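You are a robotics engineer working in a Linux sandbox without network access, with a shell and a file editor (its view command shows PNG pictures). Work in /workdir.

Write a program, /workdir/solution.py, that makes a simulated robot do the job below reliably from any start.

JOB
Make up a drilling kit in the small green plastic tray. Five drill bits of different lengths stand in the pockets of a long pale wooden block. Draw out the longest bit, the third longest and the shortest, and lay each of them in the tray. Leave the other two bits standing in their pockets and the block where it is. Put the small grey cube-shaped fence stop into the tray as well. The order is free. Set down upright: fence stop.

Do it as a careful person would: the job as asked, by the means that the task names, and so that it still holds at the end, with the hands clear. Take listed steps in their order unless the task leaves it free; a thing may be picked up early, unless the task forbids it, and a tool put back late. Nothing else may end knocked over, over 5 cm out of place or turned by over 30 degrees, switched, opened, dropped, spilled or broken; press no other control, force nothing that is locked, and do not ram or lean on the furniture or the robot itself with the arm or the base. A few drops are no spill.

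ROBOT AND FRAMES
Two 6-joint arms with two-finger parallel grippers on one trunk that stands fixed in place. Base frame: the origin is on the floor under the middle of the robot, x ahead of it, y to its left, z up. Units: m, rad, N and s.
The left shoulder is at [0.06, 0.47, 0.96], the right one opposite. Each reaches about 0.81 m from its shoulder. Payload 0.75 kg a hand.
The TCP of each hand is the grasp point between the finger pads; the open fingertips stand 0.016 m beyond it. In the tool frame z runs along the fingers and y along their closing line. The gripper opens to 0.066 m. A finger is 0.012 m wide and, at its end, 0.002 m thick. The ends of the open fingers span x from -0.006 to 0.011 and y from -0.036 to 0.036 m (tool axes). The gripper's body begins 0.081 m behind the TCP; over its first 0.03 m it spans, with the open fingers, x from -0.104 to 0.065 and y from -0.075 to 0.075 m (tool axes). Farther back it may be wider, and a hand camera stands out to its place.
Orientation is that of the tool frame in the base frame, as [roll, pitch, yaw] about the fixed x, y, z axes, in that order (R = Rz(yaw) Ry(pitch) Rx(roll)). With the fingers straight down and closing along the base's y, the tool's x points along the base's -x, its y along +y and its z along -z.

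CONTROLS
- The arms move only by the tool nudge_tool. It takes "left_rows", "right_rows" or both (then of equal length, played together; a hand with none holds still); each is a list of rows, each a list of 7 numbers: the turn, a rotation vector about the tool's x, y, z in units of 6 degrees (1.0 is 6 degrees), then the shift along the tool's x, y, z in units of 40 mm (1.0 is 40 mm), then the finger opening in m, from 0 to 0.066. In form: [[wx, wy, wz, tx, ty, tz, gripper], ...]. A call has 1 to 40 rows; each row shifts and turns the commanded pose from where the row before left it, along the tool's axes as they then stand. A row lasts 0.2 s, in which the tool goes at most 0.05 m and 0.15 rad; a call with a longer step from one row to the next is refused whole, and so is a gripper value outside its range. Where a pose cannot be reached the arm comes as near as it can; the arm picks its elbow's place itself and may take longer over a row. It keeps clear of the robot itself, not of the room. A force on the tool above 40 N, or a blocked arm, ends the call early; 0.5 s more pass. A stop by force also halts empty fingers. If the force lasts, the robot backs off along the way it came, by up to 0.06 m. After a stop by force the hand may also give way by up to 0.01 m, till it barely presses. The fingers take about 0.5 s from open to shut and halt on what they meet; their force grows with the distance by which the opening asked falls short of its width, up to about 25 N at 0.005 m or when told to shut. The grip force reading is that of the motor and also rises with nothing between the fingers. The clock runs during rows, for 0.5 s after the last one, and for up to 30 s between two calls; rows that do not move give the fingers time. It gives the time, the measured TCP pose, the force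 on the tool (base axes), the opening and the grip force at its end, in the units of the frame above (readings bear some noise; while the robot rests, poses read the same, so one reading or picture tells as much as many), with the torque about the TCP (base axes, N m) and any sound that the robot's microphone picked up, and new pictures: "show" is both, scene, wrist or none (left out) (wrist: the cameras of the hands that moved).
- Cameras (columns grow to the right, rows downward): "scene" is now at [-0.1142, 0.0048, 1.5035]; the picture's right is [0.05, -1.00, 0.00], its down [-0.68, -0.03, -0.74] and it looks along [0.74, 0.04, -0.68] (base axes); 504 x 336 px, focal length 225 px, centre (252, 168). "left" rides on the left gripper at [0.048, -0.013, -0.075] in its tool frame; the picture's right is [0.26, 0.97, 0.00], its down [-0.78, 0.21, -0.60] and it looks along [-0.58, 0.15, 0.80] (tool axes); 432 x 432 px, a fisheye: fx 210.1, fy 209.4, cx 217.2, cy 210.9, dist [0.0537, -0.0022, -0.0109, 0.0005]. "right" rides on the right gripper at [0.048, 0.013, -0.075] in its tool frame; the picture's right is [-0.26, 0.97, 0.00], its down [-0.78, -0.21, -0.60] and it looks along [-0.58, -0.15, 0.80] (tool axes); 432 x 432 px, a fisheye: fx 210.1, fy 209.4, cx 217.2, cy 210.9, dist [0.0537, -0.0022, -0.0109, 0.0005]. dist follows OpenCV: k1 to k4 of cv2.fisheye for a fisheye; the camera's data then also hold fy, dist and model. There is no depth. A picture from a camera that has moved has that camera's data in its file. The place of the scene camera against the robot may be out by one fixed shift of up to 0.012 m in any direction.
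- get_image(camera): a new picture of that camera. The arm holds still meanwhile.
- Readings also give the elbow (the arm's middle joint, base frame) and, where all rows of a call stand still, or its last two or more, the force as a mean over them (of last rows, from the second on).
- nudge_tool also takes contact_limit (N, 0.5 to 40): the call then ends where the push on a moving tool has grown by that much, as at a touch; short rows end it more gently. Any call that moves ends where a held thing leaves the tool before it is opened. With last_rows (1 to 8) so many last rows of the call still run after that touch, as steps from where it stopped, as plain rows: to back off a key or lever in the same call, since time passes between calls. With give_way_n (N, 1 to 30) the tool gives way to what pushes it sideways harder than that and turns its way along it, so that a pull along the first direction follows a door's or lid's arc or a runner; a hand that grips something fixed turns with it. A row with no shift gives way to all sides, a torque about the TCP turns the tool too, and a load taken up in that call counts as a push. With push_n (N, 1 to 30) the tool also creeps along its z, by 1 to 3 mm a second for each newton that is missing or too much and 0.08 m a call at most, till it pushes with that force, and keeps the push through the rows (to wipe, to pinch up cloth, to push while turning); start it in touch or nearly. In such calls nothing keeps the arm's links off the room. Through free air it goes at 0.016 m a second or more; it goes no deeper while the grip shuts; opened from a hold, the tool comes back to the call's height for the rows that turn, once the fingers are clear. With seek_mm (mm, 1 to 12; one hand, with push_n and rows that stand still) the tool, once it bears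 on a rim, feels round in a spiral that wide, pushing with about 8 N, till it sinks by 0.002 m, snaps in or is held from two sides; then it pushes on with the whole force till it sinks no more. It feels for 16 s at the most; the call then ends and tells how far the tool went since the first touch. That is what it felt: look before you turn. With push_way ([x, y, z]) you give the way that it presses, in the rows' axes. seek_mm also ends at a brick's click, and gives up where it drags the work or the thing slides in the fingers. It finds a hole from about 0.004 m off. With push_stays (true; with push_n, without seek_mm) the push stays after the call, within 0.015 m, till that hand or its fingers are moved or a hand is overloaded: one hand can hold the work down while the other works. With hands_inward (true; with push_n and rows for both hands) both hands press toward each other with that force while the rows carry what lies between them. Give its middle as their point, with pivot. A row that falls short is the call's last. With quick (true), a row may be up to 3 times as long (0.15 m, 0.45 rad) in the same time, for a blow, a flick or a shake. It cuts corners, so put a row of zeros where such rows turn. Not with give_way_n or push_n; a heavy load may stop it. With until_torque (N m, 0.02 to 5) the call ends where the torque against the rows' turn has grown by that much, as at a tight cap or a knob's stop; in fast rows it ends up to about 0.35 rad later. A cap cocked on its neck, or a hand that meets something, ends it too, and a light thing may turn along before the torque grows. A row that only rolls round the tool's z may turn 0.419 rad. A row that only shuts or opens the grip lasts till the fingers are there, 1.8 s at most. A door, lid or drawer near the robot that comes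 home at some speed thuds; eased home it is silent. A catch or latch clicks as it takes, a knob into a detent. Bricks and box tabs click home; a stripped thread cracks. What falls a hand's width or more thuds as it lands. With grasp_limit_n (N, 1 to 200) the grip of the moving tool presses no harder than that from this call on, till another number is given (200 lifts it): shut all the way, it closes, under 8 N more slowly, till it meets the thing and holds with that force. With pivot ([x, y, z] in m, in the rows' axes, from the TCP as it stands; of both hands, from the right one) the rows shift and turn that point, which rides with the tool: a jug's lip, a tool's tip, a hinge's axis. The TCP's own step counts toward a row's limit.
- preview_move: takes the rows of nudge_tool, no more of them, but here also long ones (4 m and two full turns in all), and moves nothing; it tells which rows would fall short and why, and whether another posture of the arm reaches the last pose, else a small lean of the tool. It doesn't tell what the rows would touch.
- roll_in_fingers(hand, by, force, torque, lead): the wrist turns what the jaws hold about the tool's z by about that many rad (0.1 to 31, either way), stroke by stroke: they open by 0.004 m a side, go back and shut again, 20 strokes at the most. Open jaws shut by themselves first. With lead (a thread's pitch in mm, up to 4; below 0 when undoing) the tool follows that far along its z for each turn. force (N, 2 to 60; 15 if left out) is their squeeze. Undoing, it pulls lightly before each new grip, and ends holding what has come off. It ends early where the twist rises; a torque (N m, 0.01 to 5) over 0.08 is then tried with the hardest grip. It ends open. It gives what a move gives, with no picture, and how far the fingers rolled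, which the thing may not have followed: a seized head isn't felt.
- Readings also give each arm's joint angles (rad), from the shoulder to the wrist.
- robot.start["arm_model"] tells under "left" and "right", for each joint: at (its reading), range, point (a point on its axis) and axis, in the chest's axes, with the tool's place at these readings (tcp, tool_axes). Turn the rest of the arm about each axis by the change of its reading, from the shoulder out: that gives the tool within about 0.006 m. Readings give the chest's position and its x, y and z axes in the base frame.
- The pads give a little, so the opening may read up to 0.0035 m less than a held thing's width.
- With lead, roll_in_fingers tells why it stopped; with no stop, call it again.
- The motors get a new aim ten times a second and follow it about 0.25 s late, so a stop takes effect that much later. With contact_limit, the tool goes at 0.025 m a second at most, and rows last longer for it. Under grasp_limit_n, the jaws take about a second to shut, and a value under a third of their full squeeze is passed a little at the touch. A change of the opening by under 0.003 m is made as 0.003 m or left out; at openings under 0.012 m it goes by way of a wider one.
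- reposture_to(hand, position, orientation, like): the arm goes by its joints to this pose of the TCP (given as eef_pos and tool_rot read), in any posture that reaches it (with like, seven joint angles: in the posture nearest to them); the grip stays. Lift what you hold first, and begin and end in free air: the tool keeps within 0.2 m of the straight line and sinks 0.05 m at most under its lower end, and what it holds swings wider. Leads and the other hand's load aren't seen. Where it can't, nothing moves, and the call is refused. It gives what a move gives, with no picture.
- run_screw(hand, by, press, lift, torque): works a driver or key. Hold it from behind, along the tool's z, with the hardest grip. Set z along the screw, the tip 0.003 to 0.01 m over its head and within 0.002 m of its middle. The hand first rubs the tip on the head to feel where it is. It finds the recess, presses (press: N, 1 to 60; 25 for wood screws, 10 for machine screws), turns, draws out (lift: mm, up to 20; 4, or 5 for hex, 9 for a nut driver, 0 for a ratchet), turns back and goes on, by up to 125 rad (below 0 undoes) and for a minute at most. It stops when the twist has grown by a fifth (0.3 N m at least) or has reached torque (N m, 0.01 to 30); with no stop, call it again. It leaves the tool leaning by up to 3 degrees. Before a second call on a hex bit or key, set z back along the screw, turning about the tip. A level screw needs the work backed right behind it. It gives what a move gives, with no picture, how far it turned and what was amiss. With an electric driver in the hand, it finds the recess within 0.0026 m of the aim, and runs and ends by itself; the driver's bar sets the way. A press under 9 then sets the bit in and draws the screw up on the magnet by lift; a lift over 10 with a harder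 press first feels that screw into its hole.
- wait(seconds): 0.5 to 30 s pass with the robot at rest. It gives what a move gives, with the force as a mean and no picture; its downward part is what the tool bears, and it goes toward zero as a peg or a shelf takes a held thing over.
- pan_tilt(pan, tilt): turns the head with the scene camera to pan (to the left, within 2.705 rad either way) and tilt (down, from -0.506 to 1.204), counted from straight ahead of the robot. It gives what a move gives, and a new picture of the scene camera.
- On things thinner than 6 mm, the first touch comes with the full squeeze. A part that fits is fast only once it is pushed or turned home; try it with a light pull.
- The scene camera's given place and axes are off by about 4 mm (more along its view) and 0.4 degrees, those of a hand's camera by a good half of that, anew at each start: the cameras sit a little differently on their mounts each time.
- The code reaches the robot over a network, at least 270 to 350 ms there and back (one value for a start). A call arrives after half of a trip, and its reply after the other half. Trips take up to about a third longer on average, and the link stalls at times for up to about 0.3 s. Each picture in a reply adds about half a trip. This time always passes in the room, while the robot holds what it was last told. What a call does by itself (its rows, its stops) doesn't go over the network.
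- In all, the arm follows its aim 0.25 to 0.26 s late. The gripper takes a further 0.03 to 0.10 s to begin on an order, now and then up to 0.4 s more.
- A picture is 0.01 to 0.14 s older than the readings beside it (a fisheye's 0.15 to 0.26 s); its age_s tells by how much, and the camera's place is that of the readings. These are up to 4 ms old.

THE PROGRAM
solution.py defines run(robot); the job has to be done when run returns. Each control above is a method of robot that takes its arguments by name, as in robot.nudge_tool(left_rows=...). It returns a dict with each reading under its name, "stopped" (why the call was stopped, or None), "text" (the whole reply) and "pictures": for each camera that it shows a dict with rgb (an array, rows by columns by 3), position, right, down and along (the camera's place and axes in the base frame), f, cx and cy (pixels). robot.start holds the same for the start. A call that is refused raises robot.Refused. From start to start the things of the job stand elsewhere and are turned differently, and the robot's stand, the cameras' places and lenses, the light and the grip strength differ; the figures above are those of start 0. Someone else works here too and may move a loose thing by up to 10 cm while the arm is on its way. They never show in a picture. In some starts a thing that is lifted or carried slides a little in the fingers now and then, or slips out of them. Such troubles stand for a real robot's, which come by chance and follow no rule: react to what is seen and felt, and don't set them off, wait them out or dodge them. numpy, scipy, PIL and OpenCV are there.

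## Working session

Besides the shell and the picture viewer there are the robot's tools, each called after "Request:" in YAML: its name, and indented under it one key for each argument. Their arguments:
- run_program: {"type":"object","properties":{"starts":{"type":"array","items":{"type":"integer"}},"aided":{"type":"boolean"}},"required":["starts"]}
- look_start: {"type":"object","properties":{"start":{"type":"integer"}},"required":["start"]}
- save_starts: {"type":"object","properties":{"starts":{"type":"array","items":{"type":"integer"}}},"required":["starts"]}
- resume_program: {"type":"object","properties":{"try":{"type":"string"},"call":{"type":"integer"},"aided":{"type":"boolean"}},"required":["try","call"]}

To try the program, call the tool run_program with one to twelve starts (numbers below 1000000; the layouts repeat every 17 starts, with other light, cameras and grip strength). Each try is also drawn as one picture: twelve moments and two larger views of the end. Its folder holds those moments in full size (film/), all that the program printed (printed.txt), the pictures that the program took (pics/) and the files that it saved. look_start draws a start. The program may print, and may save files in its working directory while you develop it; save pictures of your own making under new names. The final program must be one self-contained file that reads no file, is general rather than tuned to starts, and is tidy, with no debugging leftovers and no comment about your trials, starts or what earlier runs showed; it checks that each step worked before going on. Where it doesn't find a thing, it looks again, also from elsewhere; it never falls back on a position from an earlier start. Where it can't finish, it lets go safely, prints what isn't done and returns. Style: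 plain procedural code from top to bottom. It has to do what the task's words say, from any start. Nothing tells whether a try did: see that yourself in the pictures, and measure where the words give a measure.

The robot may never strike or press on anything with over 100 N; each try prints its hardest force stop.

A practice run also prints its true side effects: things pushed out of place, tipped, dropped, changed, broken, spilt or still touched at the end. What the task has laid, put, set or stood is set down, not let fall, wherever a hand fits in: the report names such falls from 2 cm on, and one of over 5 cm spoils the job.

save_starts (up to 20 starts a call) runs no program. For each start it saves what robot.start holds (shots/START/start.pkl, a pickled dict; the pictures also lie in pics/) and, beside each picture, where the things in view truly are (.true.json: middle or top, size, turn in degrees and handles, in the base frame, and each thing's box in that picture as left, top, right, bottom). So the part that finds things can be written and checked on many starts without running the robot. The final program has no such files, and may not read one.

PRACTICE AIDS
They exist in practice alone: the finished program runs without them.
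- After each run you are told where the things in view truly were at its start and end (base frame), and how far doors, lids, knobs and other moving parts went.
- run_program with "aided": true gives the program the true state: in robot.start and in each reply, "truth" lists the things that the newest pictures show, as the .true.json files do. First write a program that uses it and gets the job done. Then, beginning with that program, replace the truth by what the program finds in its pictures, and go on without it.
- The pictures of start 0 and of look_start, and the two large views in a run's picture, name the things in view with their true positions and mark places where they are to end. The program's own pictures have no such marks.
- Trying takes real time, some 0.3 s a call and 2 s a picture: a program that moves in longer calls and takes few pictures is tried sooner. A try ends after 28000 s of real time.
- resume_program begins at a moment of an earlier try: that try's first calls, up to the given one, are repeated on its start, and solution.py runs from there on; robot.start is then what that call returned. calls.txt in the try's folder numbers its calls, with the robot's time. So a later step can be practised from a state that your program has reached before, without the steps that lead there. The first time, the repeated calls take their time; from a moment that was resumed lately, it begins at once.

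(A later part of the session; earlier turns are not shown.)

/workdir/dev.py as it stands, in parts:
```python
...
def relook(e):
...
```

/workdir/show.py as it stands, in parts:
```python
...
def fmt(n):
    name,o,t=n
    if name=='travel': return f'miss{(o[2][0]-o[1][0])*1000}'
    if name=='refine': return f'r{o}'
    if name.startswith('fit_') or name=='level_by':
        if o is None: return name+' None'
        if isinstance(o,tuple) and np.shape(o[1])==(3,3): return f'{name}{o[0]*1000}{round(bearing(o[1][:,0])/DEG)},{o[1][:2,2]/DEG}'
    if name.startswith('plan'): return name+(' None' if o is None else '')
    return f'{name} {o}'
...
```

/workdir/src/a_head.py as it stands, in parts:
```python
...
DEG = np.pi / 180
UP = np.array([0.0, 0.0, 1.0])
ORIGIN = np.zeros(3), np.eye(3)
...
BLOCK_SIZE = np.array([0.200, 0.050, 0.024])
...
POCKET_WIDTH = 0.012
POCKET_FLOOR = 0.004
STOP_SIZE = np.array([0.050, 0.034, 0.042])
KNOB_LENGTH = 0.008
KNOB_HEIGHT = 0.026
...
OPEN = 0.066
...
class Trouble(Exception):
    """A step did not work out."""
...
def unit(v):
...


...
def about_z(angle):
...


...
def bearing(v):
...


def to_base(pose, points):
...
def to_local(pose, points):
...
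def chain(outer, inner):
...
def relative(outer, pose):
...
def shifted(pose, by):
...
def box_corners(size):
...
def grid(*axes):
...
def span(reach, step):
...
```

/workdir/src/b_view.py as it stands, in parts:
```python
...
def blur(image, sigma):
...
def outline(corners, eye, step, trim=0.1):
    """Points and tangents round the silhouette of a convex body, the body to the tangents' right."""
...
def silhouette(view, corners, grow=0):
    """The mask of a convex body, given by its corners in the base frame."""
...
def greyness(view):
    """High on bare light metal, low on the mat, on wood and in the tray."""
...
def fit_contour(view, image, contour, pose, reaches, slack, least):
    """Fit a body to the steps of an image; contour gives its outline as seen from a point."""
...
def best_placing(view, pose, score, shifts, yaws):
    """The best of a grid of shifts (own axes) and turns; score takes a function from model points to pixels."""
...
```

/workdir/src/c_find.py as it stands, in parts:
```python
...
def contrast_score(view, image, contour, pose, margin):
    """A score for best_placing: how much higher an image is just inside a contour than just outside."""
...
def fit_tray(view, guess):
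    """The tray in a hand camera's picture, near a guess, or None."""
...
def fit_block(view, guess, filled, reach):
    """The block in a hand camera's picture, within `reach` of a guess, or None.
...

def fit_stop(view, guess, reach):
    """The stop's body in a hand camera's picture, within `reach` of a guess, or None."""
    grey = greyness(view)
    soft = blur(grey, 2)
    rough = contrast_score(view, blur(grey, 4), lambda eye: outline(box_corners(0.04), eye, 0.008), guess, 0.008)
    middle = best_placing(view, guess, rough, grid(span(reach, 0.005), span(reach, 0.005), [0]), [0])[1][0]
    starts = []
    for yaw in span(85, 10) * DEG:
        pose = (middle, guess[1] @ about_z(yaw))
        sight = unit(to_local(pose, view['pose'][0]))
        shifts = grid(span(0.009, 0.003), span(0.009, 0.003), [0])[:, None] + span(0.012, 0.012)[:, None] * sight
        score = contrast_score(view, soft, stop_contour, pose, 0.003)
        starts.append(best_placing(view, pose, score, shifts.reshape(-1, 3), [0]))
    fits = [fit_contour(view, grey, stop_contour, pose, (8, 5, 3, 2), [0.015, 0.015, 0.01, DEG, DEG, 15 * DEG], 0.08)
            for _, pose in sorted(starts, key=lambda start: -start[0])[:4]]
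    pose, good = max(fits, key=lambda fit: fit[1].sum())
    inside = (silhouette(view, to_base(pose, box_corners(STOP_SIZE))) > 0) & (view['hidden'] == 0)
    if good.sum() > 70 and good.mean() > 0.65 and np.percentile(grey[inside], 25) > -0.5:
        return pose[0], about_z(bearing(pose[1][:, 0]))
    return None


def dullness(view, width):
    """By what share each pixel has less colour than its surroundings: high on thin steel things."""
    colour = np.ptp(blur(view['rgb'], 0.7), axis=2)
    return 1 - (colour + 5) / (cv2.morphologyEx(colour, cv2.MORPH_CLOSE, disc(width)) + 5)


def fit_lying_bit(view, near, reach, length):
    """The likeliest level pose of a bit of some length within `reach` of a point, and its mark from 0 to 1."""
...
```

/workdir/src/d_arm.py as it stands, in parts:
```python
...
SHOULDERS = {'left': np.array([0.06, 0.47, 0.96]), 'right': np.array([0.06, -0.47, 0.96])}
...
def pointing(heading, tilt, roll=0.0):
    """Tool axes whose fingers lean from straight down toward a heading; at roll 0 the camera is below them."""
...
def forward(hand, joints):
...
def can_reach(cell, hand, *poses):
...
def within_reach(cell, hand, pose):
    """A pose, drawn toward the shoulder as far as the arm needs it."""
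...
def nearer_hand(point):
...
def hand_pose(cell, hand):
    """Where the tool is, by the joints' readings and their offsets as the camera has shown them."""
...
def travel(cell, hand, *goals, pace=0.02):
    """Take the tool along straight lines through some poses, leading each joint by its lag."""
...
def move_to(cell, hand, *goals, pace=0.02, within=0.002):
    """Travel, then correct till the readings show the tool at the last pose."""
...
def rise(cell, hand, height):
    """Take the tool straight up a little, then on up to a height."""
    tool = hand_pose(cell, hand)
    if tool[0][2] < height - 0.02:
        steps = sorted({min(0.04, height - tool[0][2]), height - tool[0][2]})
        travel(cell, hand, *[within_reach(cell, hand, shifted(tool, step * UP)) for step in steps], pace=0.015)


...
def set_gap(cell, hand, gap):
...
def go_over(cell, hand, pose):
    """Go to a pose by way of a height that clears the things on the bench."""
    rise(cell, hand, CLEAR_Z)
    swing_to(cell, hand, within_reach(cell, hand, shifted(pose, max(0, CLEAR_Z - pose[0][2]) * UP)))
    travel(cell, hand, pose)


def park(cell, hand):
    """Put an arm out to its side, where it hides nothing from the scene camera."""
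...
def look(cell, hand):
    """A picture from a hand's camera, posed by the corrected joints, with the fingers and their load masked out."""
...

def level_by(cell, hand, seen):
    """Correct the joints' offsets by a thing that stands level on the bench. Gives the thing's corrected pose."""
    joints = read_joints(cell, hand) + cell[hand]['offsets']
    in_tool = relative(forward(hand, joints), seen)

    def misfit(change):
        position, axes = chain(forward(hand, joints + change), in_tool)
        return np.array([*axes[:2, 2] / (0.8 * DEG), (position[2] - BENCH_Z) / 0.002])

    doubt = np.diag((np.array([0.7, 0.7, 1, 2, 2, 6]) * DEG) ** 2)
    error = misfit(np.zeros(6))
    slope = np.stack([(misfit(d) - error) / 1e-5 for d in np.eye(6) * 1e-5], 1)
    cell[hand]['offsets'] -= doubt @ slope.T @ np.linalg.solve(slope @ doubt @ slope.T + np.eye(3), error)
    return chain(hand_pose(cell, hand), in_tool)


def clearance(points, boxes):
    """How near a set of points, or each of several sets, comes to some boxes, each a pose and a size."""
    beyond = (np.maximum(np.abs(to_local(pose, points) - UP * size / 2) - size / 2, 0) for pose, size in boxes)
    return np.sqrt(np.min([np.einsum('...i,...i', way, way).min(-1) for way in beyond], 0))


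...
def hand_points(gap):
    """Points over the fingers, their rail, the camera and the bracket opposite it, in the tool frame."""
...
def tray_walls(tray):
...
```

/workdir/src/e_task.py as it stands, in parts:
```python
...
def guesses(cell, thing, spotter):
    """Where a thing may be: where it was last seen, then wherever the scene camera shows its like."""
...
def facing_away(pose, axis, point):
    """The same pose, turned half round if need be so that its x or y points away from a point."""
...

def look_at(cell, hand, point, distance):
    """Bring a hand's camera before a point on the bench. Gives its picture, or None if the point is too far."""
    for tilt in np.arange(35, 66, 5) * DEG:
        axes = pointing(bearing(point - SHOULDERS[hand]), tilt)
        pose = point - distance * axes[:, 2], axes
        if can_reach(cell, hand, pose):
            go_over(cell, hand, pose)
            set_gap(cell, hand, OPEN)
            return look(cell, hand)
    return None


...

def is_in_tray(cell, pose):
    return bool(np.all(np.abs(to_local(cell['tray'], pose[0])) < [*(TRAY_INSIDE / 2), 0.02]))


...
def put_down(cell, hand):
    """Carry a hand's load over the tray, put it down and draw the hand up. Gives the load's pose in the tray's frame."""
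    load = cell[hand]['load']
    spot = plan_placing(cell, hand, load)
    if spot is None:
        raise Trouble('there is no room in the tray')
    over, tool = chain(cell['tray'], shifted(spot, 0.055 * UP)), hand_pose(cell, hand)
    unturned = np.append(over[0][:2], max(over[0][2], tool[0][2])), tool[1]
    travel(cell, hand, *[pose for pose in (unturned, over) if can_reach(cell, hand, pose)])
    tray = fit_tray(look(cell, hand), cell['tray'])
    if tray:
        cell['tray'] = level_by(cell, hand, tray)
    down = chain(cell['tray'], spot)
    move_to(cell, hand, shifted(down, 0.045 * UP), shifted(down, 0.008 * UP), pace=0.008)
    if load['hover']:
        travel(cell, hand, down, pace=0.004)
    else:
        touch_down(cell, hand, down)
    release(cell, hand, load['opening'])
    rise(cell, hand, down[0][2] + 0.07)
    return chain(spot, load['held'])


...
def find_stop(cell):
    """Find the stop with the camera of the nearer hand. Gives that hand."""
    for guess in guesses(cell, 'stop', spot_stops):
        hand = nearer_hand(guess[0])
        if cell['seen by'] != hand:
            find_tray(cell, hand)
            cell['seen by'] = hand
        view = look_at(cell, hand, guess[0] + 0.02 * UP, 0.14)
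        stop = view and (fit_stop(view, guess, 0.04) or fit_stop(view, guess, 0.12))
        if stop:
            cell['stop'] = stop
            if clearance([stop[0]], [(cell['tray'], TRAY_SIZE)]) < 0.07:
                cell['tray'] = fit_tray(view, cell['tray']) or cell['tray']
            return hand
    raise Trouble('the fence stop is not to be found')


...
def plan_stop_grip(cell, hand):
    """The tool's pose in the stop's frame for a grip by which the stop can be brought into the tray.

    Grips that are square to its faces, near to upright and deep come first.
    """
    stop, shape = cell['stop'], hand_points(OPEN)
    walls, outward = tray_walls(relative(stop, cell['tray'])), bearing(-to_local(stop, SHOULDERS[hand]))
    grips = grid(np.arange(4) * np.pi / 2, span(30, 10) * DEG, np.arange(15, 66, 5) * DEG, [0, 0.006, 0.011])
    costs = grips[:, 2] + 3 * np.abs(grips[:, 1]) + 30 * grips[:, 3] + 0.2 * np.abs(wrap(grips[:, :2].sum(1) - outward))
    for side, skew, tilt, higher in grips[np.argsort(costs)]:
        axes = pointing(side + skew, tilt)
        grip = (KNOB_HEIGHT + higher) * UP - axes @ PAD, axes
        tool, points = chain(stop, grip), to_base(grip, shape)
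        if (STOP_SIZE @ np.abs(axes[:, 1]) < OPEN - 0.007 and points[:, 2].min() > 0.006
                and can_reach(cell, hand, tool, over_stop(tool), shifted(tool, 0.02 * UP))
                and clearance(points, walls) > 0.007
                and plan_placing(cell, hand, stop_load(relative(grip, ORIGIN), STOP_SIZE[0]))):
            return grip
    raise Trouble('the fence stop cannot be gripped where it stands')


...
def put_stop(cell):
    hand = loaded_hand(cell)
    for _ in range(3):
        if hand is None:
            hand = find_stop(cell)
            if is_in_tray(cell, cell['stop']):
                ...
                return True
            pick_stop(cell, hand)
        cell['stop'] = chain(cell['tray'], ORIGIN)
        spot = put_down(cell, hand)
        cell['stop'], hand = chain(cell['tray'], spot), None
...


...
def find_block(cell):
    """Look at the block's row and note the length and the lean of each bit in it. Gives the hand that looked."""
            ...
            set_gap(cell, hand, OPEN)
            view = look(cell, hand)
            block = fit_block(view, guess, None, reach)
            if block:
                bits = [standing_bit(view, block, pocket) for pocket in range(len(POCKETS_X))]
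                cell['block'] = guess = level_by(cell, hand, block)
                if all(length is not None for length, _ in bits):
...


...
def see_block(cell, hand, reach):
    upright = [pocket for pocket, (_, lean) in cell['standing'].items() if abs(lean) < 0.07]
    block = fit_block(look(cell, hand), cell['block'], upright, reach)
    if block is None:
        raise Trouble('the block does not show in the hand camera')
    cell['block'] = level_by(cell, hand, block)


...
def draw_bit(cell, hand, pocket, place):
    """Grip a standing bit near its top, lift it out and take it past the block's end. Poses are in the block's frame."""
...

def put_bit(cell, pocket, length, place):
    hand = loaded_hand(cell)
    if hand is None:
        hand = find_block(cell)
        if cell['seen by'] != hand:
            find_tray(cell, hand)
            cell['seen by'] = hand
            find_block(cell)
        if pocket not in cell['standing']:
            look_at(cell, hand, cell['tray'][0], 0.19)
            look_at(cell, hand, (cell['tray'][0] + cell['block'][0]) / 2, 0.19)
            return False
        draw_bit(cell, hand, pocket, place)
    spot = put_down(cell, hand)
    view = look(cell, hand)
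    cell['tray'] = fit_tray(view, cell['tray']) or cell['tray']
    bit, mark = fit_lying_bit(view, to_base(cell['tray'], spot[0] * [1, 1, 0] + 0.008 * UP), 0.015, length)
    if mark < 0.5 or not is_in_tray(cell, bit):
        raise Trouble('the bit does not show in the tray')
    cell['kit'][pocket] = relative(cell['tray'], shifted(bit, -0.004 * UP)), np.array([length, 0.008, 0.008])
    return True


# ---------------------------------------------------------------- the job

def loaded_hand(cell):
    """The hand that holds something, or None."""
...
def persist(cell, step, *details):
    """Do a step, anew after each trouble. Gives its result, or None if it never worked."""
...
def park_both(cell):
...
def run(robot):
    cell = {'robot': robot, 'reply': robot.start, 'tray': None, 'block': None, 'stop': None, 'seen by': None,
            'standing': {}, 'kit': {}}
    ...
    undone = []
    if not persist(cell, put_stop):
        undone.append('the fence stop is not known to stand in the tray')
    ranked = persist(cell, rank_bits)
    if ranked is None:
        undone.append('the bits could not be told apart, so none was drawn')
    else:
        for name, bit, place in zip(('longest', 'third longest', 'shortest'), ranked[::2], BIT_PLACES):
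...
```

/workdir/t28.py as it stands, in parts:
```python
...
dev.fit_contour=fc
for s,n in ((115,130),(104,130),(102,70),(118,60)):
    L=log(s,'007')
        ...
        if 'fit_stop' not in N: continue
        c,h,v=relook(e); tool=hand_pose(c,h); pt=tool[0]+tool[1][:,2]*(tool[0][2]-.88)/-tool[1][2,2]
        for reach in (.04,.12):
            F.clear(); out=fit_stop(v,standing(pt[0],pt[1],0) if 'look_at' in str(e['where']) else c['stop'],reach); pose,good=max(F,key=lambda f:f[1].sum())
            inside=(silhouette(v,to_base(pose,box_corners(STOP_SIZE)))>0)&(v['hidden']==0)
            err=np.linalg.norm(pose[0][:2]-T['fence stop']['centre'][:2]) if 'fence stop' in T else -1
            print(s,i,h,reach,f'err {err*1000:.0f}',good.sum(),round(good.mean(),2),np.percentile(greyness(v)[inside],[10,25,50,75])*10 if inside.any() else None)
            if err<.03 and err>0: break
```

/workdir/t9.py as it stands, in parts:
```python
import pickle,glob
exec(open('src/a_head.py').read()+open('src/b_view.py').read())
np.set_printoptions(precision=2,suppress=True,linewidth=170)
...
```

View /workdir/my/m1.png

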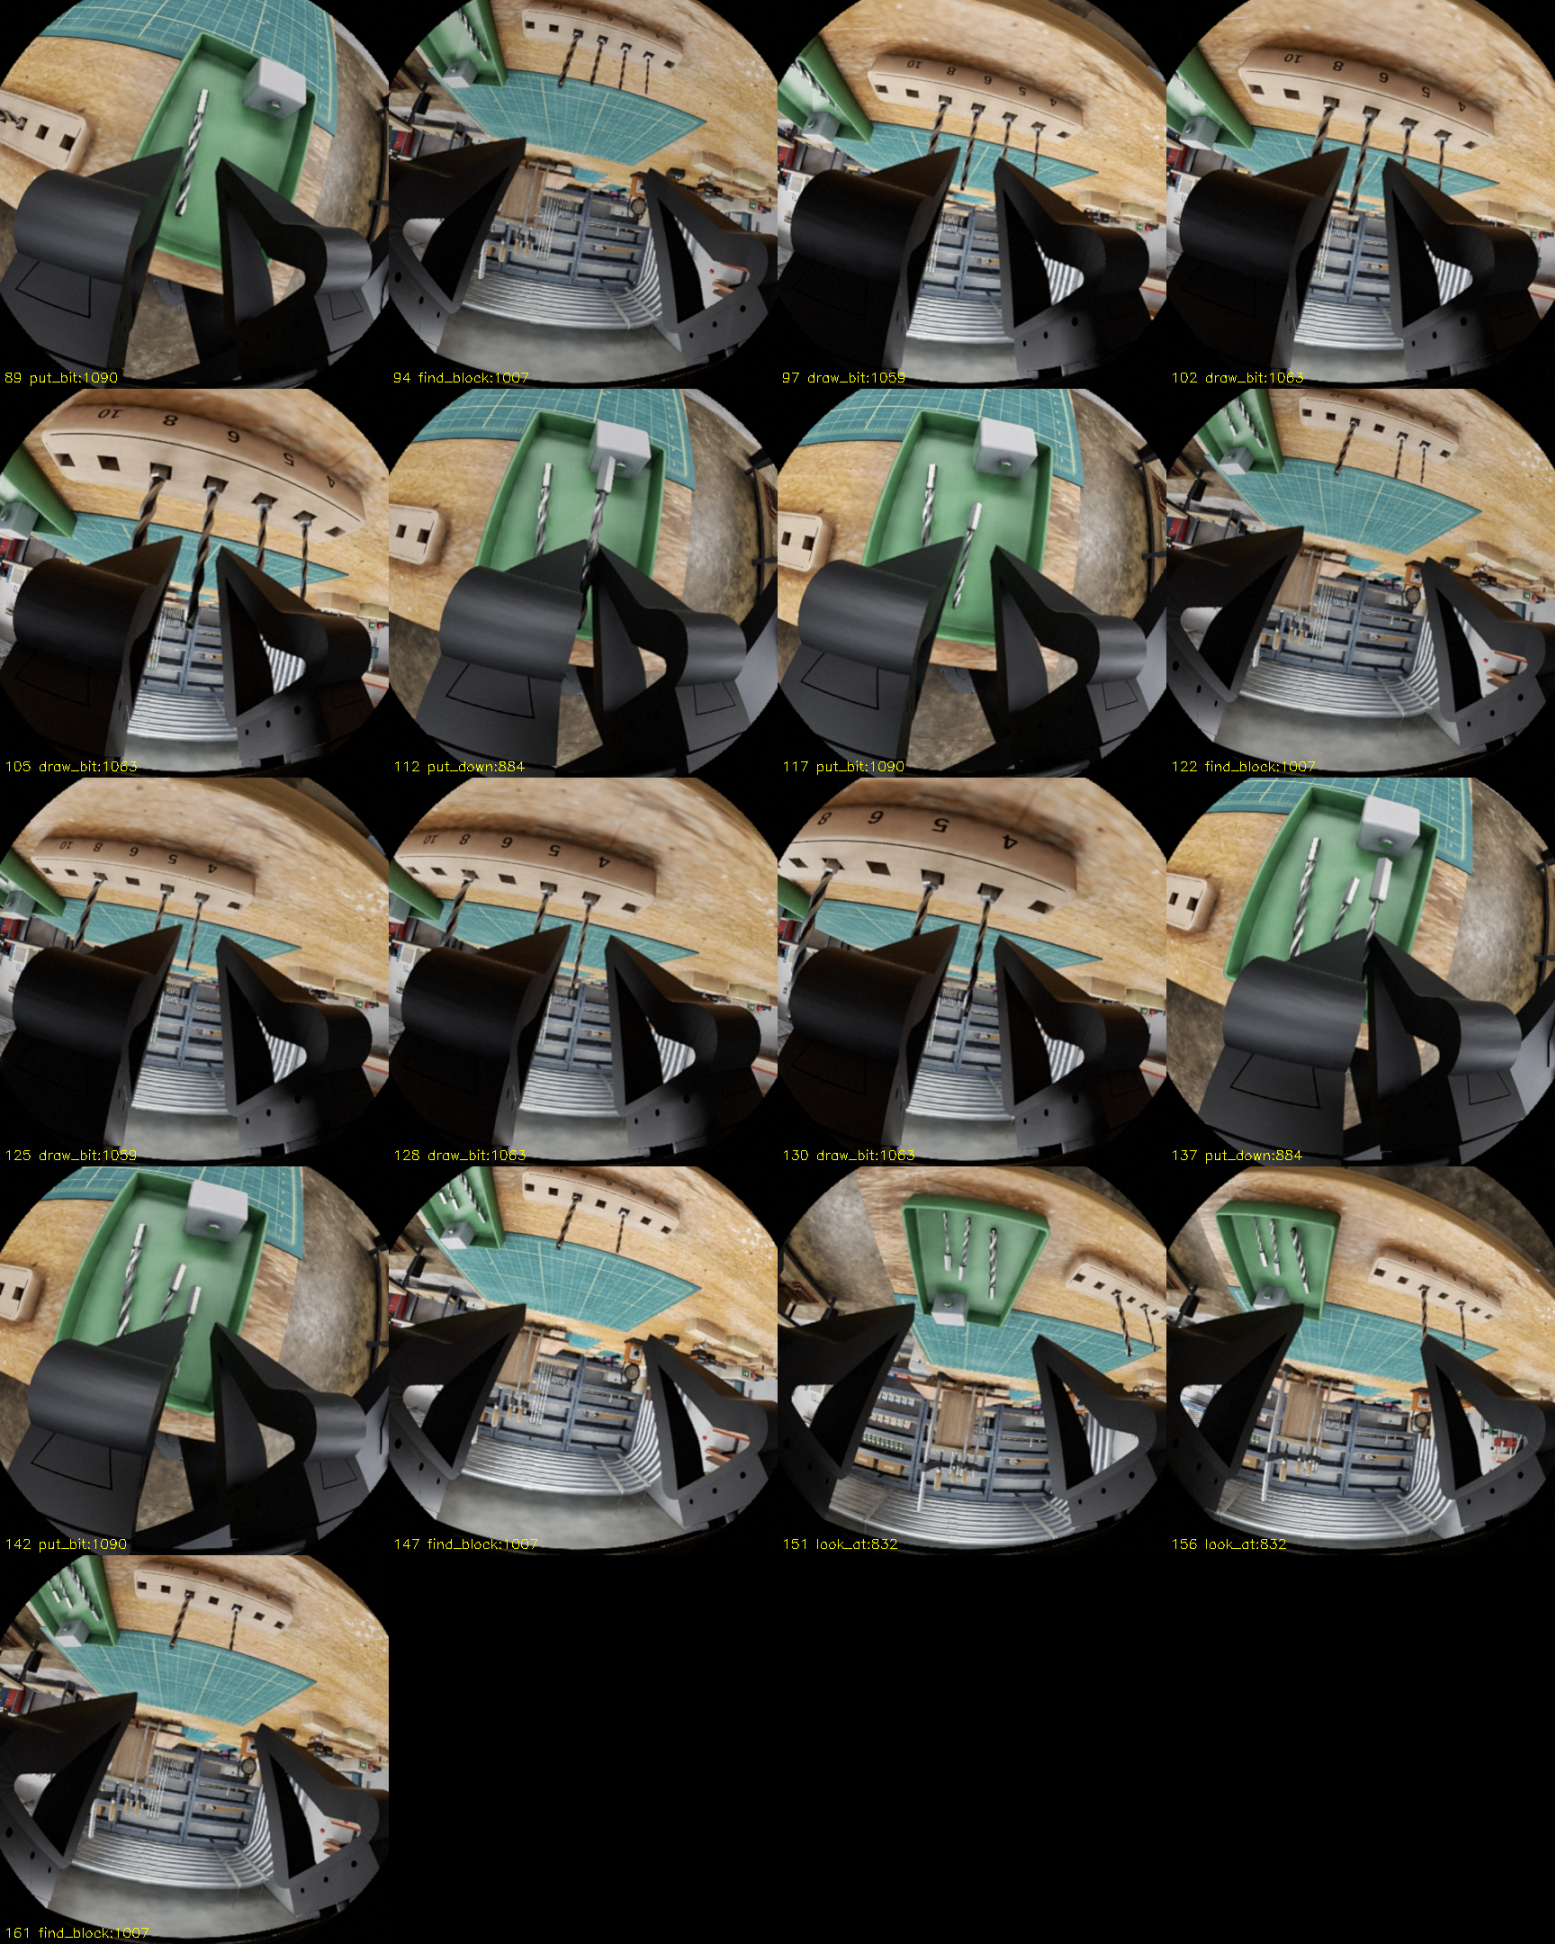

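```bash
cd /workdir && python3 - <<'E'
p='src/c_find.py'; s=open(p).read()
a=s.index("def fit_stop"); b=s.index("def dullness")
s=s[:a]+'''def fit_stop(view, guess, *reaches):
    """The stop's body in a hand camera's picture, within one of some reaches of a guess, or None."""
    grey = greyness(view)
    soft, corners = blur(grey, 2), box_corners(STOP_SIZE)
    rough = contrast_score(view, blur(grey, 4), lambda eye: outline(box_corners(0.04), eye, 0.008), guess, 0.008)
    middles = {tuple(best_placing(view, guess, rough, grid(span(reach, 0.005), span(reach, 0.005), [0]), [0])[1][0])
               for reach in reaches}
    starts = []
    for middle, yaw in itertools.product(middles, span(85, 10) * DEG):
        pose = (np.array(middle), guess[1] @ about_z(yaw))
        sight = unit(to_local(pose, view['pose'][0]))
        shifts = grid(span(0.009, 0.003), span(0.009, 0.003), [0])[:, None] + span(0.012, 0.012)[:, None] * sight
        score = contrast_score(view, soft, stop_contour, pose, 0.003)
        starts.append(best_placing(view, pose, score, shifts.reshape(-1, 3), [0]))
    fits = [fit_contour(view, grey, stop_contour, pose, (8, 5, 3, 2), [0.015, 0.015, 0.01, DEG, DEG, 15 * DEG], 0.08)
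            for _, pose in sorted(starts, key=lambda start: -start[0])[:4]]
    pose, good = max(fits, key=lambda fit: fit[1].sum())
    top = (silhouette(view, to_base(pose, corners[corners[:, 2] > 0])) > 0) & (view['hidden'] == 0)
    if good.sum() > 70 and good.mean() > 0.65 and top.any() and np.percentile(grey[top], 25) > -0.45:
        return pose[0], about_z(bearing(pose[1][:, 0]))
    return None


'''+s[b:]
open(p,'w').write(s)

p='src/d_arm.py'; s=open(p).read()
s=s.replace('''        travel(cell, hand, *[within_reach(cell, hand, shifted(tool, step * UP)) for step in steps], pace=0.015)
''','''        goals = [within_reach(cell, hand, shifted(tool, step * UP)) for step in steps]
        move_to(cell, hand, *goals, pace=0.015, within=0.006 if cell[hand]['load'] else 0.02)
''')
s=s.replace('''    """Go to a pose by way of a height that clears the things on the bench."""
''','''    """Go to a pose by way of a height that clears the things on the bench, the other arm out of the way."""
    park(cell, 'left' if hand == 'right' else 'right')
''')
s=s.replace('''def level_by(cell, hand, seen):
    """Correct the joints' offsets by a thing that stands level on the bench. Gives the thing's corrected pose."""
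''','''def level_by(cell, hand, view, seen):
    """Correct the joints' offsets, and the view, by a thing that stands level on the bench. Gives its true pose."""
''')
s=s.replace('''    return chain(hand_pose(cell, hand), in_tool)
''','''    view['pose'] = chain(hand_pose(cell, hand), relative(forward(hand, joints), view['pose']))
    return chain(hand_pose(cell, hand), in_tool)
''')
open(p,'w').write(s)

p='src/e_task.py'; s=open(p).read()
a=s.index("def look_at"); b=s.index("def is_in_tray")
s=s[:a]+'''def block_room(cell):
    """The box round the block and its bits, in a list that is empty while the block isn't found."""
    return [] if cell['block'] is None else [(cell['block'], BLOCK_SIZE * [1, 1, 0] + BITS_TOP * UP)]


def look_at(cell, hand, point, distance):
    """Bring a hand's camera before a point on the bench. Gives its picture, or None if the point is too far."""
    for farther, tilt in grid([0, 0.04, 0.08], np.arange(35, 66, 5) * DEG):
        axes = pointing(bearing(point - SHOULDERS[hand]), tilt)
        pose = point - (distance + farther) * axes[:, 2], axes
        if can_reach(cell, hand, pose) and clearance(to_base(pose, hand_points(OPEN)), block_room(cell)) > 0.02:
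            go_over(cell, hand, pose)
            set_gap(cell, hand, OPEN)
            return look(cell, hand)
    return None


def find_tray(cell, hand):
    """Find the tray with a hand's camera. Gives the picture."""
    for guess in guesses(cell, 'tray', spot_trays):
        view = look_at(cell, hand, guess[0], 0.17)
        tray = view and fit_tray(view, facing_away(guess, 0, ORIGIN[0]))
        if tray:
            cell['tray'], cell['tray seen by'] = level_by(cell, hand, view, tray), hand
            return view
    raise Trouble('the tray is not to be found')


'''+s[b:]
s=s.replace('''    tray = fit_tray(look(cell, hand), cell['tray'])
    if tray:
        cell['tray'] = level_by(cell, hand, tray)
''','''    view = look(cell, hand)
    tray = fit_tray(view, cell['tray'])
    if tray:
        cell['tray'] = level_by(cell, hand, view, tray)
''')
s=s.replace('''        if cell['seen by'] != hand:
            find_tray(cell, hand)
            cell['seen by'] = hand
        view = look_at(cell, hand, guess[0] + 0.02 * UP, 0.14)
        stop = view and (fit_stop(view, guess, 0.04) or fit_stop(view, guess, 0.12))
''','''        if cell['tray seen by'] != hand:
            find_tray(cell, hand)
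        view = look_at(cell, hand, guess[0] + 0.02 * UP, 0.14)
        stop = view and fit_stop(view, guess, 0.04, 0.12)
''')
s=s.replace('''    walls, outward = tray_walls(relative(stop, cell['tray'])), bearing(-to_local(stop, SHOULDERS[hand]))
''','''    others, outward = tray_walls(cell['tray']) + block_room(cell), bearing(-to_local(stop, SHOULDERS[hand]))
''').replace("clearance(points, walls) > 0.007","clearance(to_base(stop, points), others) > 0.007")
s=s.replace("        cell['stop'] = chain(cell['tray'], ORIGIN)\n","        cell['stop'] = None\n")
s=s.replace("cell['block'] = guess = level_by(cell, hand, block)","cell['block'] = guess = level_by(cell, hand, view, block)")
s=s.replace('''    block = fit_block(look(cell, hand), cell['block'], upright, reach)
''','''    view = look(cell, hand)
    block = fit_block(view, cell['block'], upright, reach)
''').replace("    cell['block'] = level_by(cell, hand, block)","    cell['block'] = level_by(cell, hand, view, block)")
a=s.index("def put_bit"); b=s.index("# ---------------------------------------------------------------- the job")
s=s[:a]+'''def put_bit(cell, pocket, length, place):
    hand = loaded_hand(cell)
    if hand is None:
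        hand = nearer_hand(cell['block'][0])
        if cell['tray seen by'] != hand:
            find_tray(cell, hand)
        find_block(cell)
        if pocket not in cell['standing']:
            find_tray(cell, hand)
            look_at(cell, hand, (cell['tray'][0] + cell['block'][0]) / 2, 0.19)
            look_at(cell, hand, to_base(cell['block'], [0, 0.07, 0]), 0.19)
            park_both(cell)
            cell['reply'] = cell['robot'].pan_tilt(pan=0, tilt=0.75)
            return False
        draw_bit(cell, hand, pocket, place)
    spot = put_down(cell, hand)
    view = find_tray(cell, hand)
    bit, mark = fit_lying_bit(view, to_base(cell['tray'], spot[0] * [1, 1, 0] + 0.008 * UP), 0.015, length)
    if mark < 0.5 or not is_in_tray(cell, bit):
        raise Trouble('the bit does not show in the tray')
    cell['kit'][pocket] = relative(cell['tray'], shifted(bit, -0.004 * UP)), np.array([length, 0.008, 0.008])
    return True


'''+s[b:]
s=s.replace("'seen by': None","'tray seen by': None")
s=s.replace('''    if not persist(cell, put_stop):
        undone.append('the fence stop is not known to stand in the tray')
    ranked = persist(cell, rank_bits)
''','''    ranked = persist(cell, rank_bits)
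    if not persist(cell, put_stop):
        undone.append('the fence stop is not known to stand in the tray')
''')
open(p,'w').write(s)

p='src/d_arm.py'; s=open(p).read()
s=s.replace("    return np.sqrt(np.min([np.einsum('...i,...i', way, way).min(-1) for way in beyond], 0))","    return np.sqrt(np.min([np.einsum('...i,...i', way, way).min(-1) for way in beyond], 0, initial=1.0))")
open(p,'w').write(s)
p='src/a_head.py'; s=open(p).read()
s=s.replace("POCKET_FLOOR = 0.004\n","POCKET_FLOOR = 0.004\nBITS_TOP = 0.125\n")
open(p,'w').write(s)
s=open('t28.py').read()
s=s.replace("inside=(silhouette(v,to_base(pose,box_corners(STOP_SIZE)))>0)","inside=(silhouette(v,to_base(pose,box_corners(STOP_SIZE)[1::2]))>0)").replace("((115,130),(104,130)","((115,70),(104,90)").replace("        c,h,v=relook(e);","        c,h,v=relook(e);").replace("print(s,i,h,","print(s,i,h,out is not None,")
open('t28.py','w').write(s)
s=open('show.py').read()
s=s.replace("    if name.startswith('fit_') or","    if name=='fit_lying_bit': return f'lying{o[0][0]*1000}{round(bearing(o[0][1][:,0])/DEG)} mark {o[1]:.2f}'\n    if name.startswith('fit_') or")
open('show.py','w').write(s)
E
python3 t28.py; ./build.sh
```

```text
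115 13 right True 0.04 err 8 165 0.99 [-3.4 -1.7 -1.4 -1.2]
115 15 right True 0.04 err 8 154 0.93 [-2.5 -1.5 -1.3 -1.2]
115 20 right True 0.04 err 8 154 0.93 [-2.5 -1.5 -1.3 -1.2]
115 35 right True 0.04 err 4 159 0.96 [-3.5 -1.8 -1.6 -1.4]
115 42 right True 0.04 err 5 161 0.97 [-2.6 -1.6 -1.3 -0.7]
115 51 left False 0.04 err 373 55 0.33 [-12.  -12.  -10.4  -9.8]
115 51 left False 0.12 err 495 90 0.54 [-7.1 -4.  -2.9 -2.7]
115 65 right True 0.04 err 7 158 0.95 [-2.8 -1.6 -1.4 -1.3]
104 13 right True 0.04 err 13 154 0.93 [-2.9 -1.3 -1.  -0.9]
104 15 right True 0.04 err 12 154 0.93 [-2.  -1.  -0.9 -0.7]
104 32 right True 0.04 err 21 132 0.8 [-2.1 -1.2 -1.  -0.9]
104 39 right True 0.04 err 19 137 0.83 [-1.8 -1.2 -1.  -0.9]
104 48 left False 0.04 err 393 46 0.28 [-12.  -12.  -12.   -9.2]
104 48 left False 0.12 err 490 92 0.55 [-2.8 -2.5 -2.1 -1.5]
104 62 right True 0.04 err 20 131 0.79 [-1.9 -1.1 -1.  -0.8]
104 71 left False 0.04 err 385 51 0.31 [-9.7 -9.3 -7.3 -5.2]
104 71 left False 0.12 err 481 89 0.54 [-2.8 -2.5 -1.9 -1.4]
104 85 right True 0.04 err 22 112 0.67 [-1.9 -1.2 -1.  -0.9]
102 13 right True 0.04 err 11 166 1.0 [1.  1.9 2.3 2.6]
102 16 right True 0.04 err 10 162 0.98 [-1.5 -0.1  0.6  1.1]
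102 21 right True 0.04 err 10 162 0.98 [-1.8 -0.7 -0.4 -0.2]
102 30 right False 0.04 err 267 41 0.25 [-12. -12. -12. -12.]
102 30 right False 0.12 err 273 48 0.29 [-12.  -12.  -12.   -8.7]
102 37 right True 0.04 err 10 166 1.0 [0.1 1.6 2.2 2.6]
102 39 right True 0.04 err 7 146 0.88 [1.4 2.2 2.6 2.9]
102 43 right True 0.04 err 9 154 0.93 [1.5 2.1 2.5 2.9]
102 59 right True 0.04 err 17 154 0.93 [-0.   1.9  2.4  2.7]
118 13 right True 0.04 err 7 136 0.82 [-2.  -0.5 -0.2 -0.1]
118 16 right True 0.04 err 11 130 0.78 [-0.3 -0.1  0.1  3. ]
118 21 right False 0.04 err 37 114 0.69 [-7.  -5.7 -4.3 -2.5]
118 21 right True 0.12 err 9 166 1.0 [-1.  -0.5 -0.   0.3]
118 23 right True 0.04 err 6 161 0.97 [-0.8 -0.2  1.4  3. ]
118 28 right True 0.04 err 7 157 0.95 [1.7 3.  3.  3. ]
118 44 right True 0.04 err 18 140 0.84 [-0.4  1.2  1.9  2.2]
1207 solution.py
```

Request:
run_program:
  starts: [119,120,121,122,123,124,125,126,127,128,129,130]
  aided: true

```text
start 119: the program ran to its end; ended at 359 s after 168 calls; force stops 0; side effects: none; picture: runs/008_start119/film.png
truly, at the start (base frame, m): 10 mm drill bit middle [0.502, 0.05, 0.924], turned -135.0 degrees; kit tray top [0.424, -0.099, 0.866], turned -45.0 degrees; 6 mm drill bit middle [0.544, 0.092, 0.912], turned -135.0 degrees; 4 mm drill bit middle [0.587, 0.134, 0.906], turned -135.0 degrees; fence stop middle [0.711, -0.198, 0.884], turned 57.0 degrees; kit tray middle [0.424, -0.099, 0.877], turned -45.0 degrees; 8 mm drill bit middle [0.523, 0.071, 0.918], turned -135.0 degrees; drill bit block middle [0.544, 0.092, 0.872], turned -135.0 degrees; 5 mm drill bit middle [0.566, 0.113, 0.909], turned -135.0 degrees
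truly, at the end (base frame, m): 10 mm drill bit middle [0.442, -0.072, 0.87], turned 49.0 degrees; kit tray top [0.424, -0.099, 0.866], turned -45.0 degrees; 6 mm drill bit middle [0.406, -0.074, 0.869], turned 50.0 degrees; 4 mm drill bit middle [0.378, -0.087, 0.868], turned 44.0 degrees; fence stop middle [0.447, -0.144, 0.887], turned 32.0 degrees
The kit is made up.
calls 168 pictures 32

start 120: the program ran to its end; ended at 328 s after 146 calls; force stops 0; side effects: acrylic stop tipped; picture: runs/008_start120/film.png
truly, at the start (base frame, m): 10 mm drill bit middle [0.502, 0.05, 0.924], turned -135.0 degrees; kit tray top [0.424, -0.099, 0.866], turned -45.0 degrees; 6 mm drill bit middle [0.544, 0.092, 0.912], turned -135.0 degrees; 4 mm drill bit middle [0.587, 0.134, 0.906], turned -135.0 degrees; fence stop middle [0.555, -0.269, 0.884], turned 45.0 degrees; kit tray middle [0.424, -0.099, 0.877], turned -45.0 degrees; 8 mm drill bit middle [0.523, 0.071, 0.918], turned -135.0 degrees; drill bit block middle [0.544, 0.092, 0.872], turned -135.0 degrees; 5 mm drill bit middle [0.566, 0.113, 0.909], turned -135.0 degrees
truly, at the end (base frame, m): 10 mm drill bit middle [0.424, -0.081, 0.87], turned 83.0 degrees; kit tray top [0.427, -0.109, 0.866], turned -41.0 degrees; 6 mm drill bit middle [0.401, -0.103, 0.869], turned 79.0 degrees; 4 mm drill bit middle [0.386, -0.134, 0.869], turned 37.0 degrees; fence stop middle [0.458, -0.164, 0.892], turned 139.0 degrees
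The kit is made up.
calls 146 pictures 29

start 121: the program ran to its end; ended at 350 s after 158 calls; force stops 0; side effects: none; picture: runs/008_start121/film.png
truly, at the start (base frame, m): 10 mm drill bit middle [0.573, 0.12, 0.924], turned -135.0 degrees; kit tray top [0.495, -0.028, 0.866], turned -45.0 degrees; fence stop middle [0.627, -0.211, 0.884], turned -32.0 degrees; kit tray middle [0.495, -0.028, 0.877], turned -45.0 degrees
truly, at the end (base frame, m): 10 mm drill bit middle [0.502, -0.002, 0.87], turned 54.0 degrees; kit tray top [0.496, -0.026, 0.866], turned -46.0 degrees; 6 mm drill bit middle [0.469, -0.008, 0.869], turned 55.0 degrees; 4 mm drill bit middle [0.453, -0.033, 0.869], turned 24.0 degrees; fence stop middle [0.507, -0.072, 0.887], turned -73.0 degrees
The kit is made up.
calls 158 pictures 30

start 122: the program ran to its end; ended at 1156 s after 577 calls; force stops 0; side effects: acrylic stop tipped; picture: runs/008_start122/film.png
truly, at the start (base frame, m): 10 mm drill bit middle [0.502, 0.12, 0.924], turned -135.0 degrees; kit tray top [0.424, -0.028, 0.866], turned -45.0 degrees; 6 mm drill bit middle [0.544, 0.163, 0.912], turned -135.0 degrees; 4 mm drill bit middle [0.587, 0.205, 0.906], turned -135.0 degrees; fence stop middle [0.53, -0.159, 0.884], turned -5.0 degrees; kit tray middle [0.424, -0.028, 0.877], turned -45.0 degrees; 8 mm drill bit middle [0.523, 0.142, 0.918], turned -135.0 degrees; drill bit block middle [0.544, 0.163, 0.872], turned -135.0 degrees; 5 mm drill bit middle [0.566, 0.184, 0.909], turned -135.0 degrees
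truly, at the end (base frame, m): 10 mm drill bit middle [0.442, -0.012, 0.87], turned 54.0 degrees; kit tray top [0.429, -0.041, 0.866], turned -42.0 degrees; 6 mm drill bit middle [0.405, -0.019, 0.869], turned 48.0 degrees; 4 mm drill bit middle [0.384, -0.037, 0.868], turned 43.0 degrees; fence stop middle [0.468, -0.101, 0.899], turned -41.0 degrees
Trying again: the fence stop is not to be found.
Trying again: the fence stop is not to be found.
Trying again: the fence stop is not to be found.
Trying again: the fence stop is not to be found.
Trying again: the fence stop is not to be found.
Trying again: the fence stop is no longer where it was.
Not done: the fence stop is not known to stand in the tray.
calls 577 pictures 124

start 123: the program ran to its end; ended at 349 s after 164 calls; force stops 4, the hardest at 40 N; side effects: none; picture: runs/008_start123/film.png
truly, at the start (base frame, m): 10 mm drill bit middle [0.573, 0.12, 0.924], turned -135.0 degrees; kit tray top [0.495, -0.028, 0.866], turned -45.0 degrees; fence stop middle [0.582, -0.165, 0.884], turned -3.0 degrees; kit tray middle [0.495, -0.028, 0.877], turned -45.0 degrees; 8 mm drill bit middle [0.594, 0.141, 0.918], turned -135.0 degrees
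truly, at the end (base frame, m): 10 mm drill bit middle [0.509, 0.004, 0.87], turned 56.0 degrees; kit tray top [0.495, -0.028, 0.866], turned -45.0 degrees; 6 mm drill bit middle [0.476, -0.004, 0.869], turned 50.0 degrees; 4 mm drill bit middle [0.456, -0.029, 0.869], turned 29.0 degrees; fence stop middle [0.524, -0.072, 0.887], turned 20.0 degrees
call 25 STOPPED stopped in row 3 (right hand): the force on the tool passed its limit at 40 N (the readings are from after the stop); the commanded pose is now the measured one ['persist:1126', 'put_stop:997', 'pick_stop:976', 'move_to:698', 'travel:691']
Trying again: the right arm was stopped (stopped in row 3 (right hand): the force on the tool passed its limit at 40 N (the readings are from after the stop); the commanded pose is now the measured one).
call 41 STOPPED stopped in row 5 (right hand): the force on the tool passed its limit at 40 N (the readings are from after the stop); the commanded pose is now the measured one ['persist:1126', 'put_stop:999', 'put_down:894', 'travel:691']
Trying again: the right arm was stopped (stopped in row 5 (right hand): the force on the tool passed its limit at 40 N (the readings are from after the stop); the commanded pose is now the measured one).
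call 42 STOPPED stopped in row 5 (right hand): the force on the tool passed its limit at 40 N (the readings are from after the stop); the commanded pose is now the measured one ['persist:1126', 'put_stop:999', 'put_down:894', 'travel:691']
Trying again: the right arm was stopped (stopped in row 5 (right hand): the force on the tool passed its limit at 40 N (the readings are from after the stop); the commanded pose is now the measured one).
call 43 STOPPED stopped in row 8 (right hand): the force on the tool passed its limit at 40 N (the readings are from after the stop); the commanded pose is now the measured one ['persist:1126', 'put_stop:999', 'put_down:894', 'travel:691']
Trying again: the right arm was stopped (stopped in row 8 (right hand): the force on the tool passed its limit at 40 N (the readings are from after the stop); the commanded pose is now the measured one).
The kit is made up.
calls 164 pictures 32

start 124: the program ran to its end; ended at 384 s after 115 calls; force stops 0; side effects: none; picture: runs/008_start124/film.png
truly, at the start (base frame, m): 10 mm drill bit middle [0.502, 0.05, 0.924], turned -135.0 degrees; kit tray top [0.424, -0.099, 0.866], turned -45.0 degrees; fence stop middle [0.583, -0.305, 0.884], turned -53.0 degrees; kit tray middle [0.424, -0.099, 0.877], turned -45.0 degrees; drill bit block middle [0.544, 0.092, 0.872], turned -135.0 degrees
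truly, at the end (base frame, m): 10 mm drill bit middle [0.502, 0.05, 0.924], turned -135.0 degrees; kit tray top [0.424, -0.099, 0.866], turned -45.0 degrees; 6 mm drill bit middle [0.544, 0.092, 0.912], turned -135.0 degrees; 4 mm drill bit middle [0.587, 0.134, 0.906], turned -135.0 degrees; fence stop middle [0.583, -0.305, 0.884], turned -53.0 degrees
Trying again: the tray is not to be found.
Trying again: the tray is not to be found.
Trying again: the tray is not to be found.
Trying again: the tray is not to be found.
Trying again: the tray is not to be found.
Trying again: the tray is not to be found.
Trying again: the tray is not to be found.
Trying again: the tray is not to be found.
Trying again: the tray is not to be found.
Trying again: the tray is not to be found.
Trying again: the tray is not to be found.
Trying again: the tray is not to be found.
Trying again: the tray is not to be found.
Trying again: the tray is not to be found.
Trying again: the tray is not to be found.
Trying again: the tray is not to be found.
Trying again: the tray is not to be found.
Trying again: the tray is not to be found.
Trying again: the tray is not to be found.
Trying again: the tray is not to be found.
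Trying again: the tray is not to be found.
Trying again: the tray is not to be found.
Trying again: the tray is not to be found.
Trying again: the tray is not to be found.
Not done: the fence stop is not known to stand in the tray; the longest bit is not known to lie in the tray; the third longest bit is not known to lie in the tray; the shortest bit is not known to lie in the tray.
calls 115 pictures 105

start 125: the program ran to its end; ended at 331 s after 149 calls; force stops 0; side effects: none; picture: runs/008_start125/film.png
truly, at the start (base frame, m): 10 mm drill bit middle [0.467, 0.085, 0.924], turned -135.0 degrees; kit tray top [0.389, -0.064, 0.866], turned -45.0 degrees; 6 mm drill bit middle [0.509, 0.127, 0.912], turned -135.0 degrees; 4 mm drill bit middle [0.552, 0.17, 0.906], turned -135.0 degrees; fence stop middle [0.535, -0.165, 0.884], turned 139.0 degrees; kit tray middle [0.389, -0.063, 0.877], turned -45.0 degrees; 8 mm drill bit middle [0.488, 0.106, 0.918], turned -135.0 degrees; drill bit block middle [0.509, 0.127, 0.872], turned -135.0 degrees; 5 mm drill bit middle [0.53, 0.149, 0.909], turned -135.0 degrees
truly, at the end (base frame, m): 10 mm drill bit middle [0.402, -0.034, 0.87], turned 50.0 degrees; kit tray top [0.389, -0.063, 0.866], turned -45.0 degrees; 6 mm drill bit middle [0.363, -0.045, 0.869], turned 45.0 degrees; 4 mm drill bit middle [0.338, -0.057, 0.868], turned 40.0 degrees; fence stop middle [0.415, -0.11, 0.887], turned -144.0 degrees
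The kit is made up.
calls 149 pictures 30

start 126: the program ran to its end; ended at 354 s after 163 calls; force stops 0; side effects: none; picture: runs/008_start126/film.png
truly, at the start (base frame, m): 10 mm drill bit middle [0.537, 0.085, 0.924], turned -135.0 degrees; kit tray top [0.46, -0.064, 0.866], turned -45.0 degrees; 6 mm drill bit middle [0.58, 0.127, 0.912], turned -135.0 degrees; 4 mm drill bit middle [0.622, 0.17, 0.906], turned -135.0 degrees; fence stop middle [0.608, -0.221, 0.884], turned -29.0 degrees; kit tray middle [0.459, -0.063, 0.877], turned -45.0 degrees; 8 mm drill bit middle [0.559, 0.106, 0.918], turned -135.0 degrees; drill bit block middle [0.58, 0.127, 0.872], turned -135.0 degrees; 5 mm drill bit middle [0.601, 0.149, 0.909], turned -135.0 degrees
truly, at the end (base frame, m): 10 mm drill bit middle [0.478, -0.028, 0.87], turned 60.0 degrees; kit tray top [0.46, -0.064, 0.866], turned -45.0 degrees; 6 mm drill bit middle [0.45, -0.042, 0.869], turned 64.0 degrees; 4 mm drill bit middle [0.418, -0.06, 0.868], turned 39.0 degrees; fence stop middle [0.487, -0.104, 0.887], turned -69.0 degrees
Trying again: the fence stop is no longer where it was.
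The kit is made up.
calls 163 pictures 32

start 127: the program ran to its end; ended at 850 s after 353 calls; force stops 0; side effects: none; picture: runs/008_start127/film.png
truly, at the start (base frame, m): 10 mm drill bit middle [0.537, 0.014, 0.924], turned -135.0 degrees; kit tray top [0.46, -0.134, 0.866], turned -45.0 degrees; 6 mm drill bit middle [0.58, 0.057, 0.912], turned -135.0 degrees; 4 mm drill bit middle [0.622, 0.099, 0.906], turned -135.0 degrees; fence stop middle [0.658, -0.178, 0.884], turned -105.0 degrees; kit tray middle [0.459, -0.134, 0.877], turned -45.0 degrees; 8 mm drill bit middle [0.559, 0.035, 0.918], turned -135.0 degrees; drill bit block middle [0.58, 0.057, 0.872], turned -135.0 degrees; 5 mm drill bit middle [0.601, 0.078, 0.909], turned -135.0 degrees
truly, at the end (base frame, m): 10 mm drill bit middle [0.473, -0.102, 0.87], turned 50.0 degrees; kit tray top [0.46, -0.134, 0.866], turned -45.0 degrees; 6 mm drill bit middle [0.44, -0.11, 0.869], turned 45.0 degrees; 4 mm drill bit middle [0.416, -0.122, 0.868], turned 44.0 degrees; fence stop middle [0.658, -0.178, 0.884], turned -105.0 degrees
Trying again: the tray is not to be found.
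Trying again: the tray is not to be found.
Trying again: the tray is not to be found.
Trying again: the tray is not to be found.
Trying again: the tray is not to be found.
Trying again: the tray is not to be found.
Trying again: the tray is not to be found.
Trying again: the tray is not to be found.
Not done: the fence stop is not known to stand in the tray.
calls 353 pictures 95

start 128: the program ran to its end; ended at 332 s after 148 calls; force stops 0; side effects: none; picture: runs/008_start128/film.png
truly, at the start (base frame, m): 10 mm drill bit middle [0.467, 0.085, 0.924], turned -135.0 degrees; kit tray top [0.389, -0.064, 0.866], turned -45.0 degrees; 6 mm drill bit middle [0.509, 0.127, 0.912], turned -135.0 degrees; 4 mm drill bit middle [0.552, 0.17, 0.906], turned -135.0 degrees; fence stop middle [0.475, -0.226, 0.884], turned -97.0 degrees; kit tray middle [0.389, -0.063, 0.877], turned -45.0 degrees; 8 mm drill bit middle [0.488, 0.106, 0.918], turned -135.0 degrees; 5 mm drill bit middle [0.53, 0.149, 0.909], turned -135.0 degrees; drill bit block middle [0.509, 0.127, 0.872], turned -135.0 degrees
truly, at the end (base frame, m): 10 mm drill bit middle [0.404, -0.029, 0.87], turned 54.0 degrees; kit tray top [0.389, -0.063, 0.866], turned -45.0 degrees; 6 mm drill bit middle [0.37, -0.037, 0.869], turned 50.0 degrees; 4 mm drill bit middle [0.347, -0.058, 0.868], turned 41.0 degrees; fence stop middle [0.418, -0.115, 0.888], turned 34.0 degrees
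The kit is made up.
calls 148 pictures 32

start 129: the program ran to its end; ended at 379 s after 176 calls; force stops 0; side effects: acrylic stop tipped; picture: runs/008_start129/film.png
truly, at the start (base frame, m): 10 mm drill bit middle [0.573, 0.05, 0.924], turned -135.0 degrees; kit tray top [0.495, -0.099, 0.866], turned -45.0 degrees; 6 mm drill bit middle [0.615, 0.092, 0.912], turned -135.0 degrees; 4 mm drill bit middle [0.658, 0.134, 0.906], turned -135.0 degrees; fence stop middle [0.593, -0.247, 0.884], turned -11.0 degrees; kit tray middle [0.495, -0.099, 0.877], turned -45.0 degrees; 8 mm drill bit middle [0.594, 0.071, 0.918], turned -135.0 degrees; drill bit block middle [0.615, 0.092, 0.872], turned -135.0 degrees; 5 mm drill bit middle [0.636, 0.113, 0.909], turned -135.0 degrees
truly, at the end (base frame, m): 10 mm drill bit middle [0.507, -0.082, 0.87], turned 73.0 degrees; kit tray top [0.502, -0.117, 0.866], turned -41.0 degrees; 6 mm drill bit middle [0.481, -0.107, 0.869], turned 64.0 degrees; 4 mm drill bit middle [0.447, -0.118, 0.868], turned 43.0 degrees; fence stop middle [0.524, -0.168, 0.892], turned 138.0 degrees
Trying again: the fingers have missed their grip.
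The kit is made up.
calls 176 pictures 34

start 130: the program ran to its end; ended at 326 s after 148 calls; force stops 0; side effects: none; picture: runs/008_start130/film.png
truly, at the start (base frame, m): 10 mm drill bit middle [0.502, 0.05, 0.924], turned -135.0 degrees; kit tray top [0.424, -0.099, 0.866], turned -45.0 degrees; 6 mm drill bit middle [0.544, 0.092, 0.912], turned -135.0 degrees; 4 mm drill bit middle [0.587, 0.134, 0.906], turned -135.0 degrees; fence stop middle [0.664, -0.124, 0.884], turned -25.0 degrees; kit tray middle [0.424, -0.099, 0.877], turned -45.0 degrees; 8 mm drill bit middle [0.523, 0.071, 0.918], turned -135.0 degrees; 5 mm drill bit middle [0.566, 0.113, 0.909], turned -135.0 degrees; drill bit block middle [0.544, 0.092, 0.872], turned -135.0 degrees
truly, at the end (base frame, m): 10 mm drill bit middle [0.441, -0.064, 0.87], turned 55.0 degrees; kit tray top [0.424, -0.099, 0.866], turned -45.0 degrees; 6 mm drill bit middle [0.405, -0.075, 0.869], turned 50.0 degrees; 4 mm drill bit middle [0.38, -0.094, 0.868], turned 39.0 degrees; fence stop middle [0.448, -0.142, 0.887], turned -74.0 degrees
The kit is made up.
calls 148 pictures 31
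```

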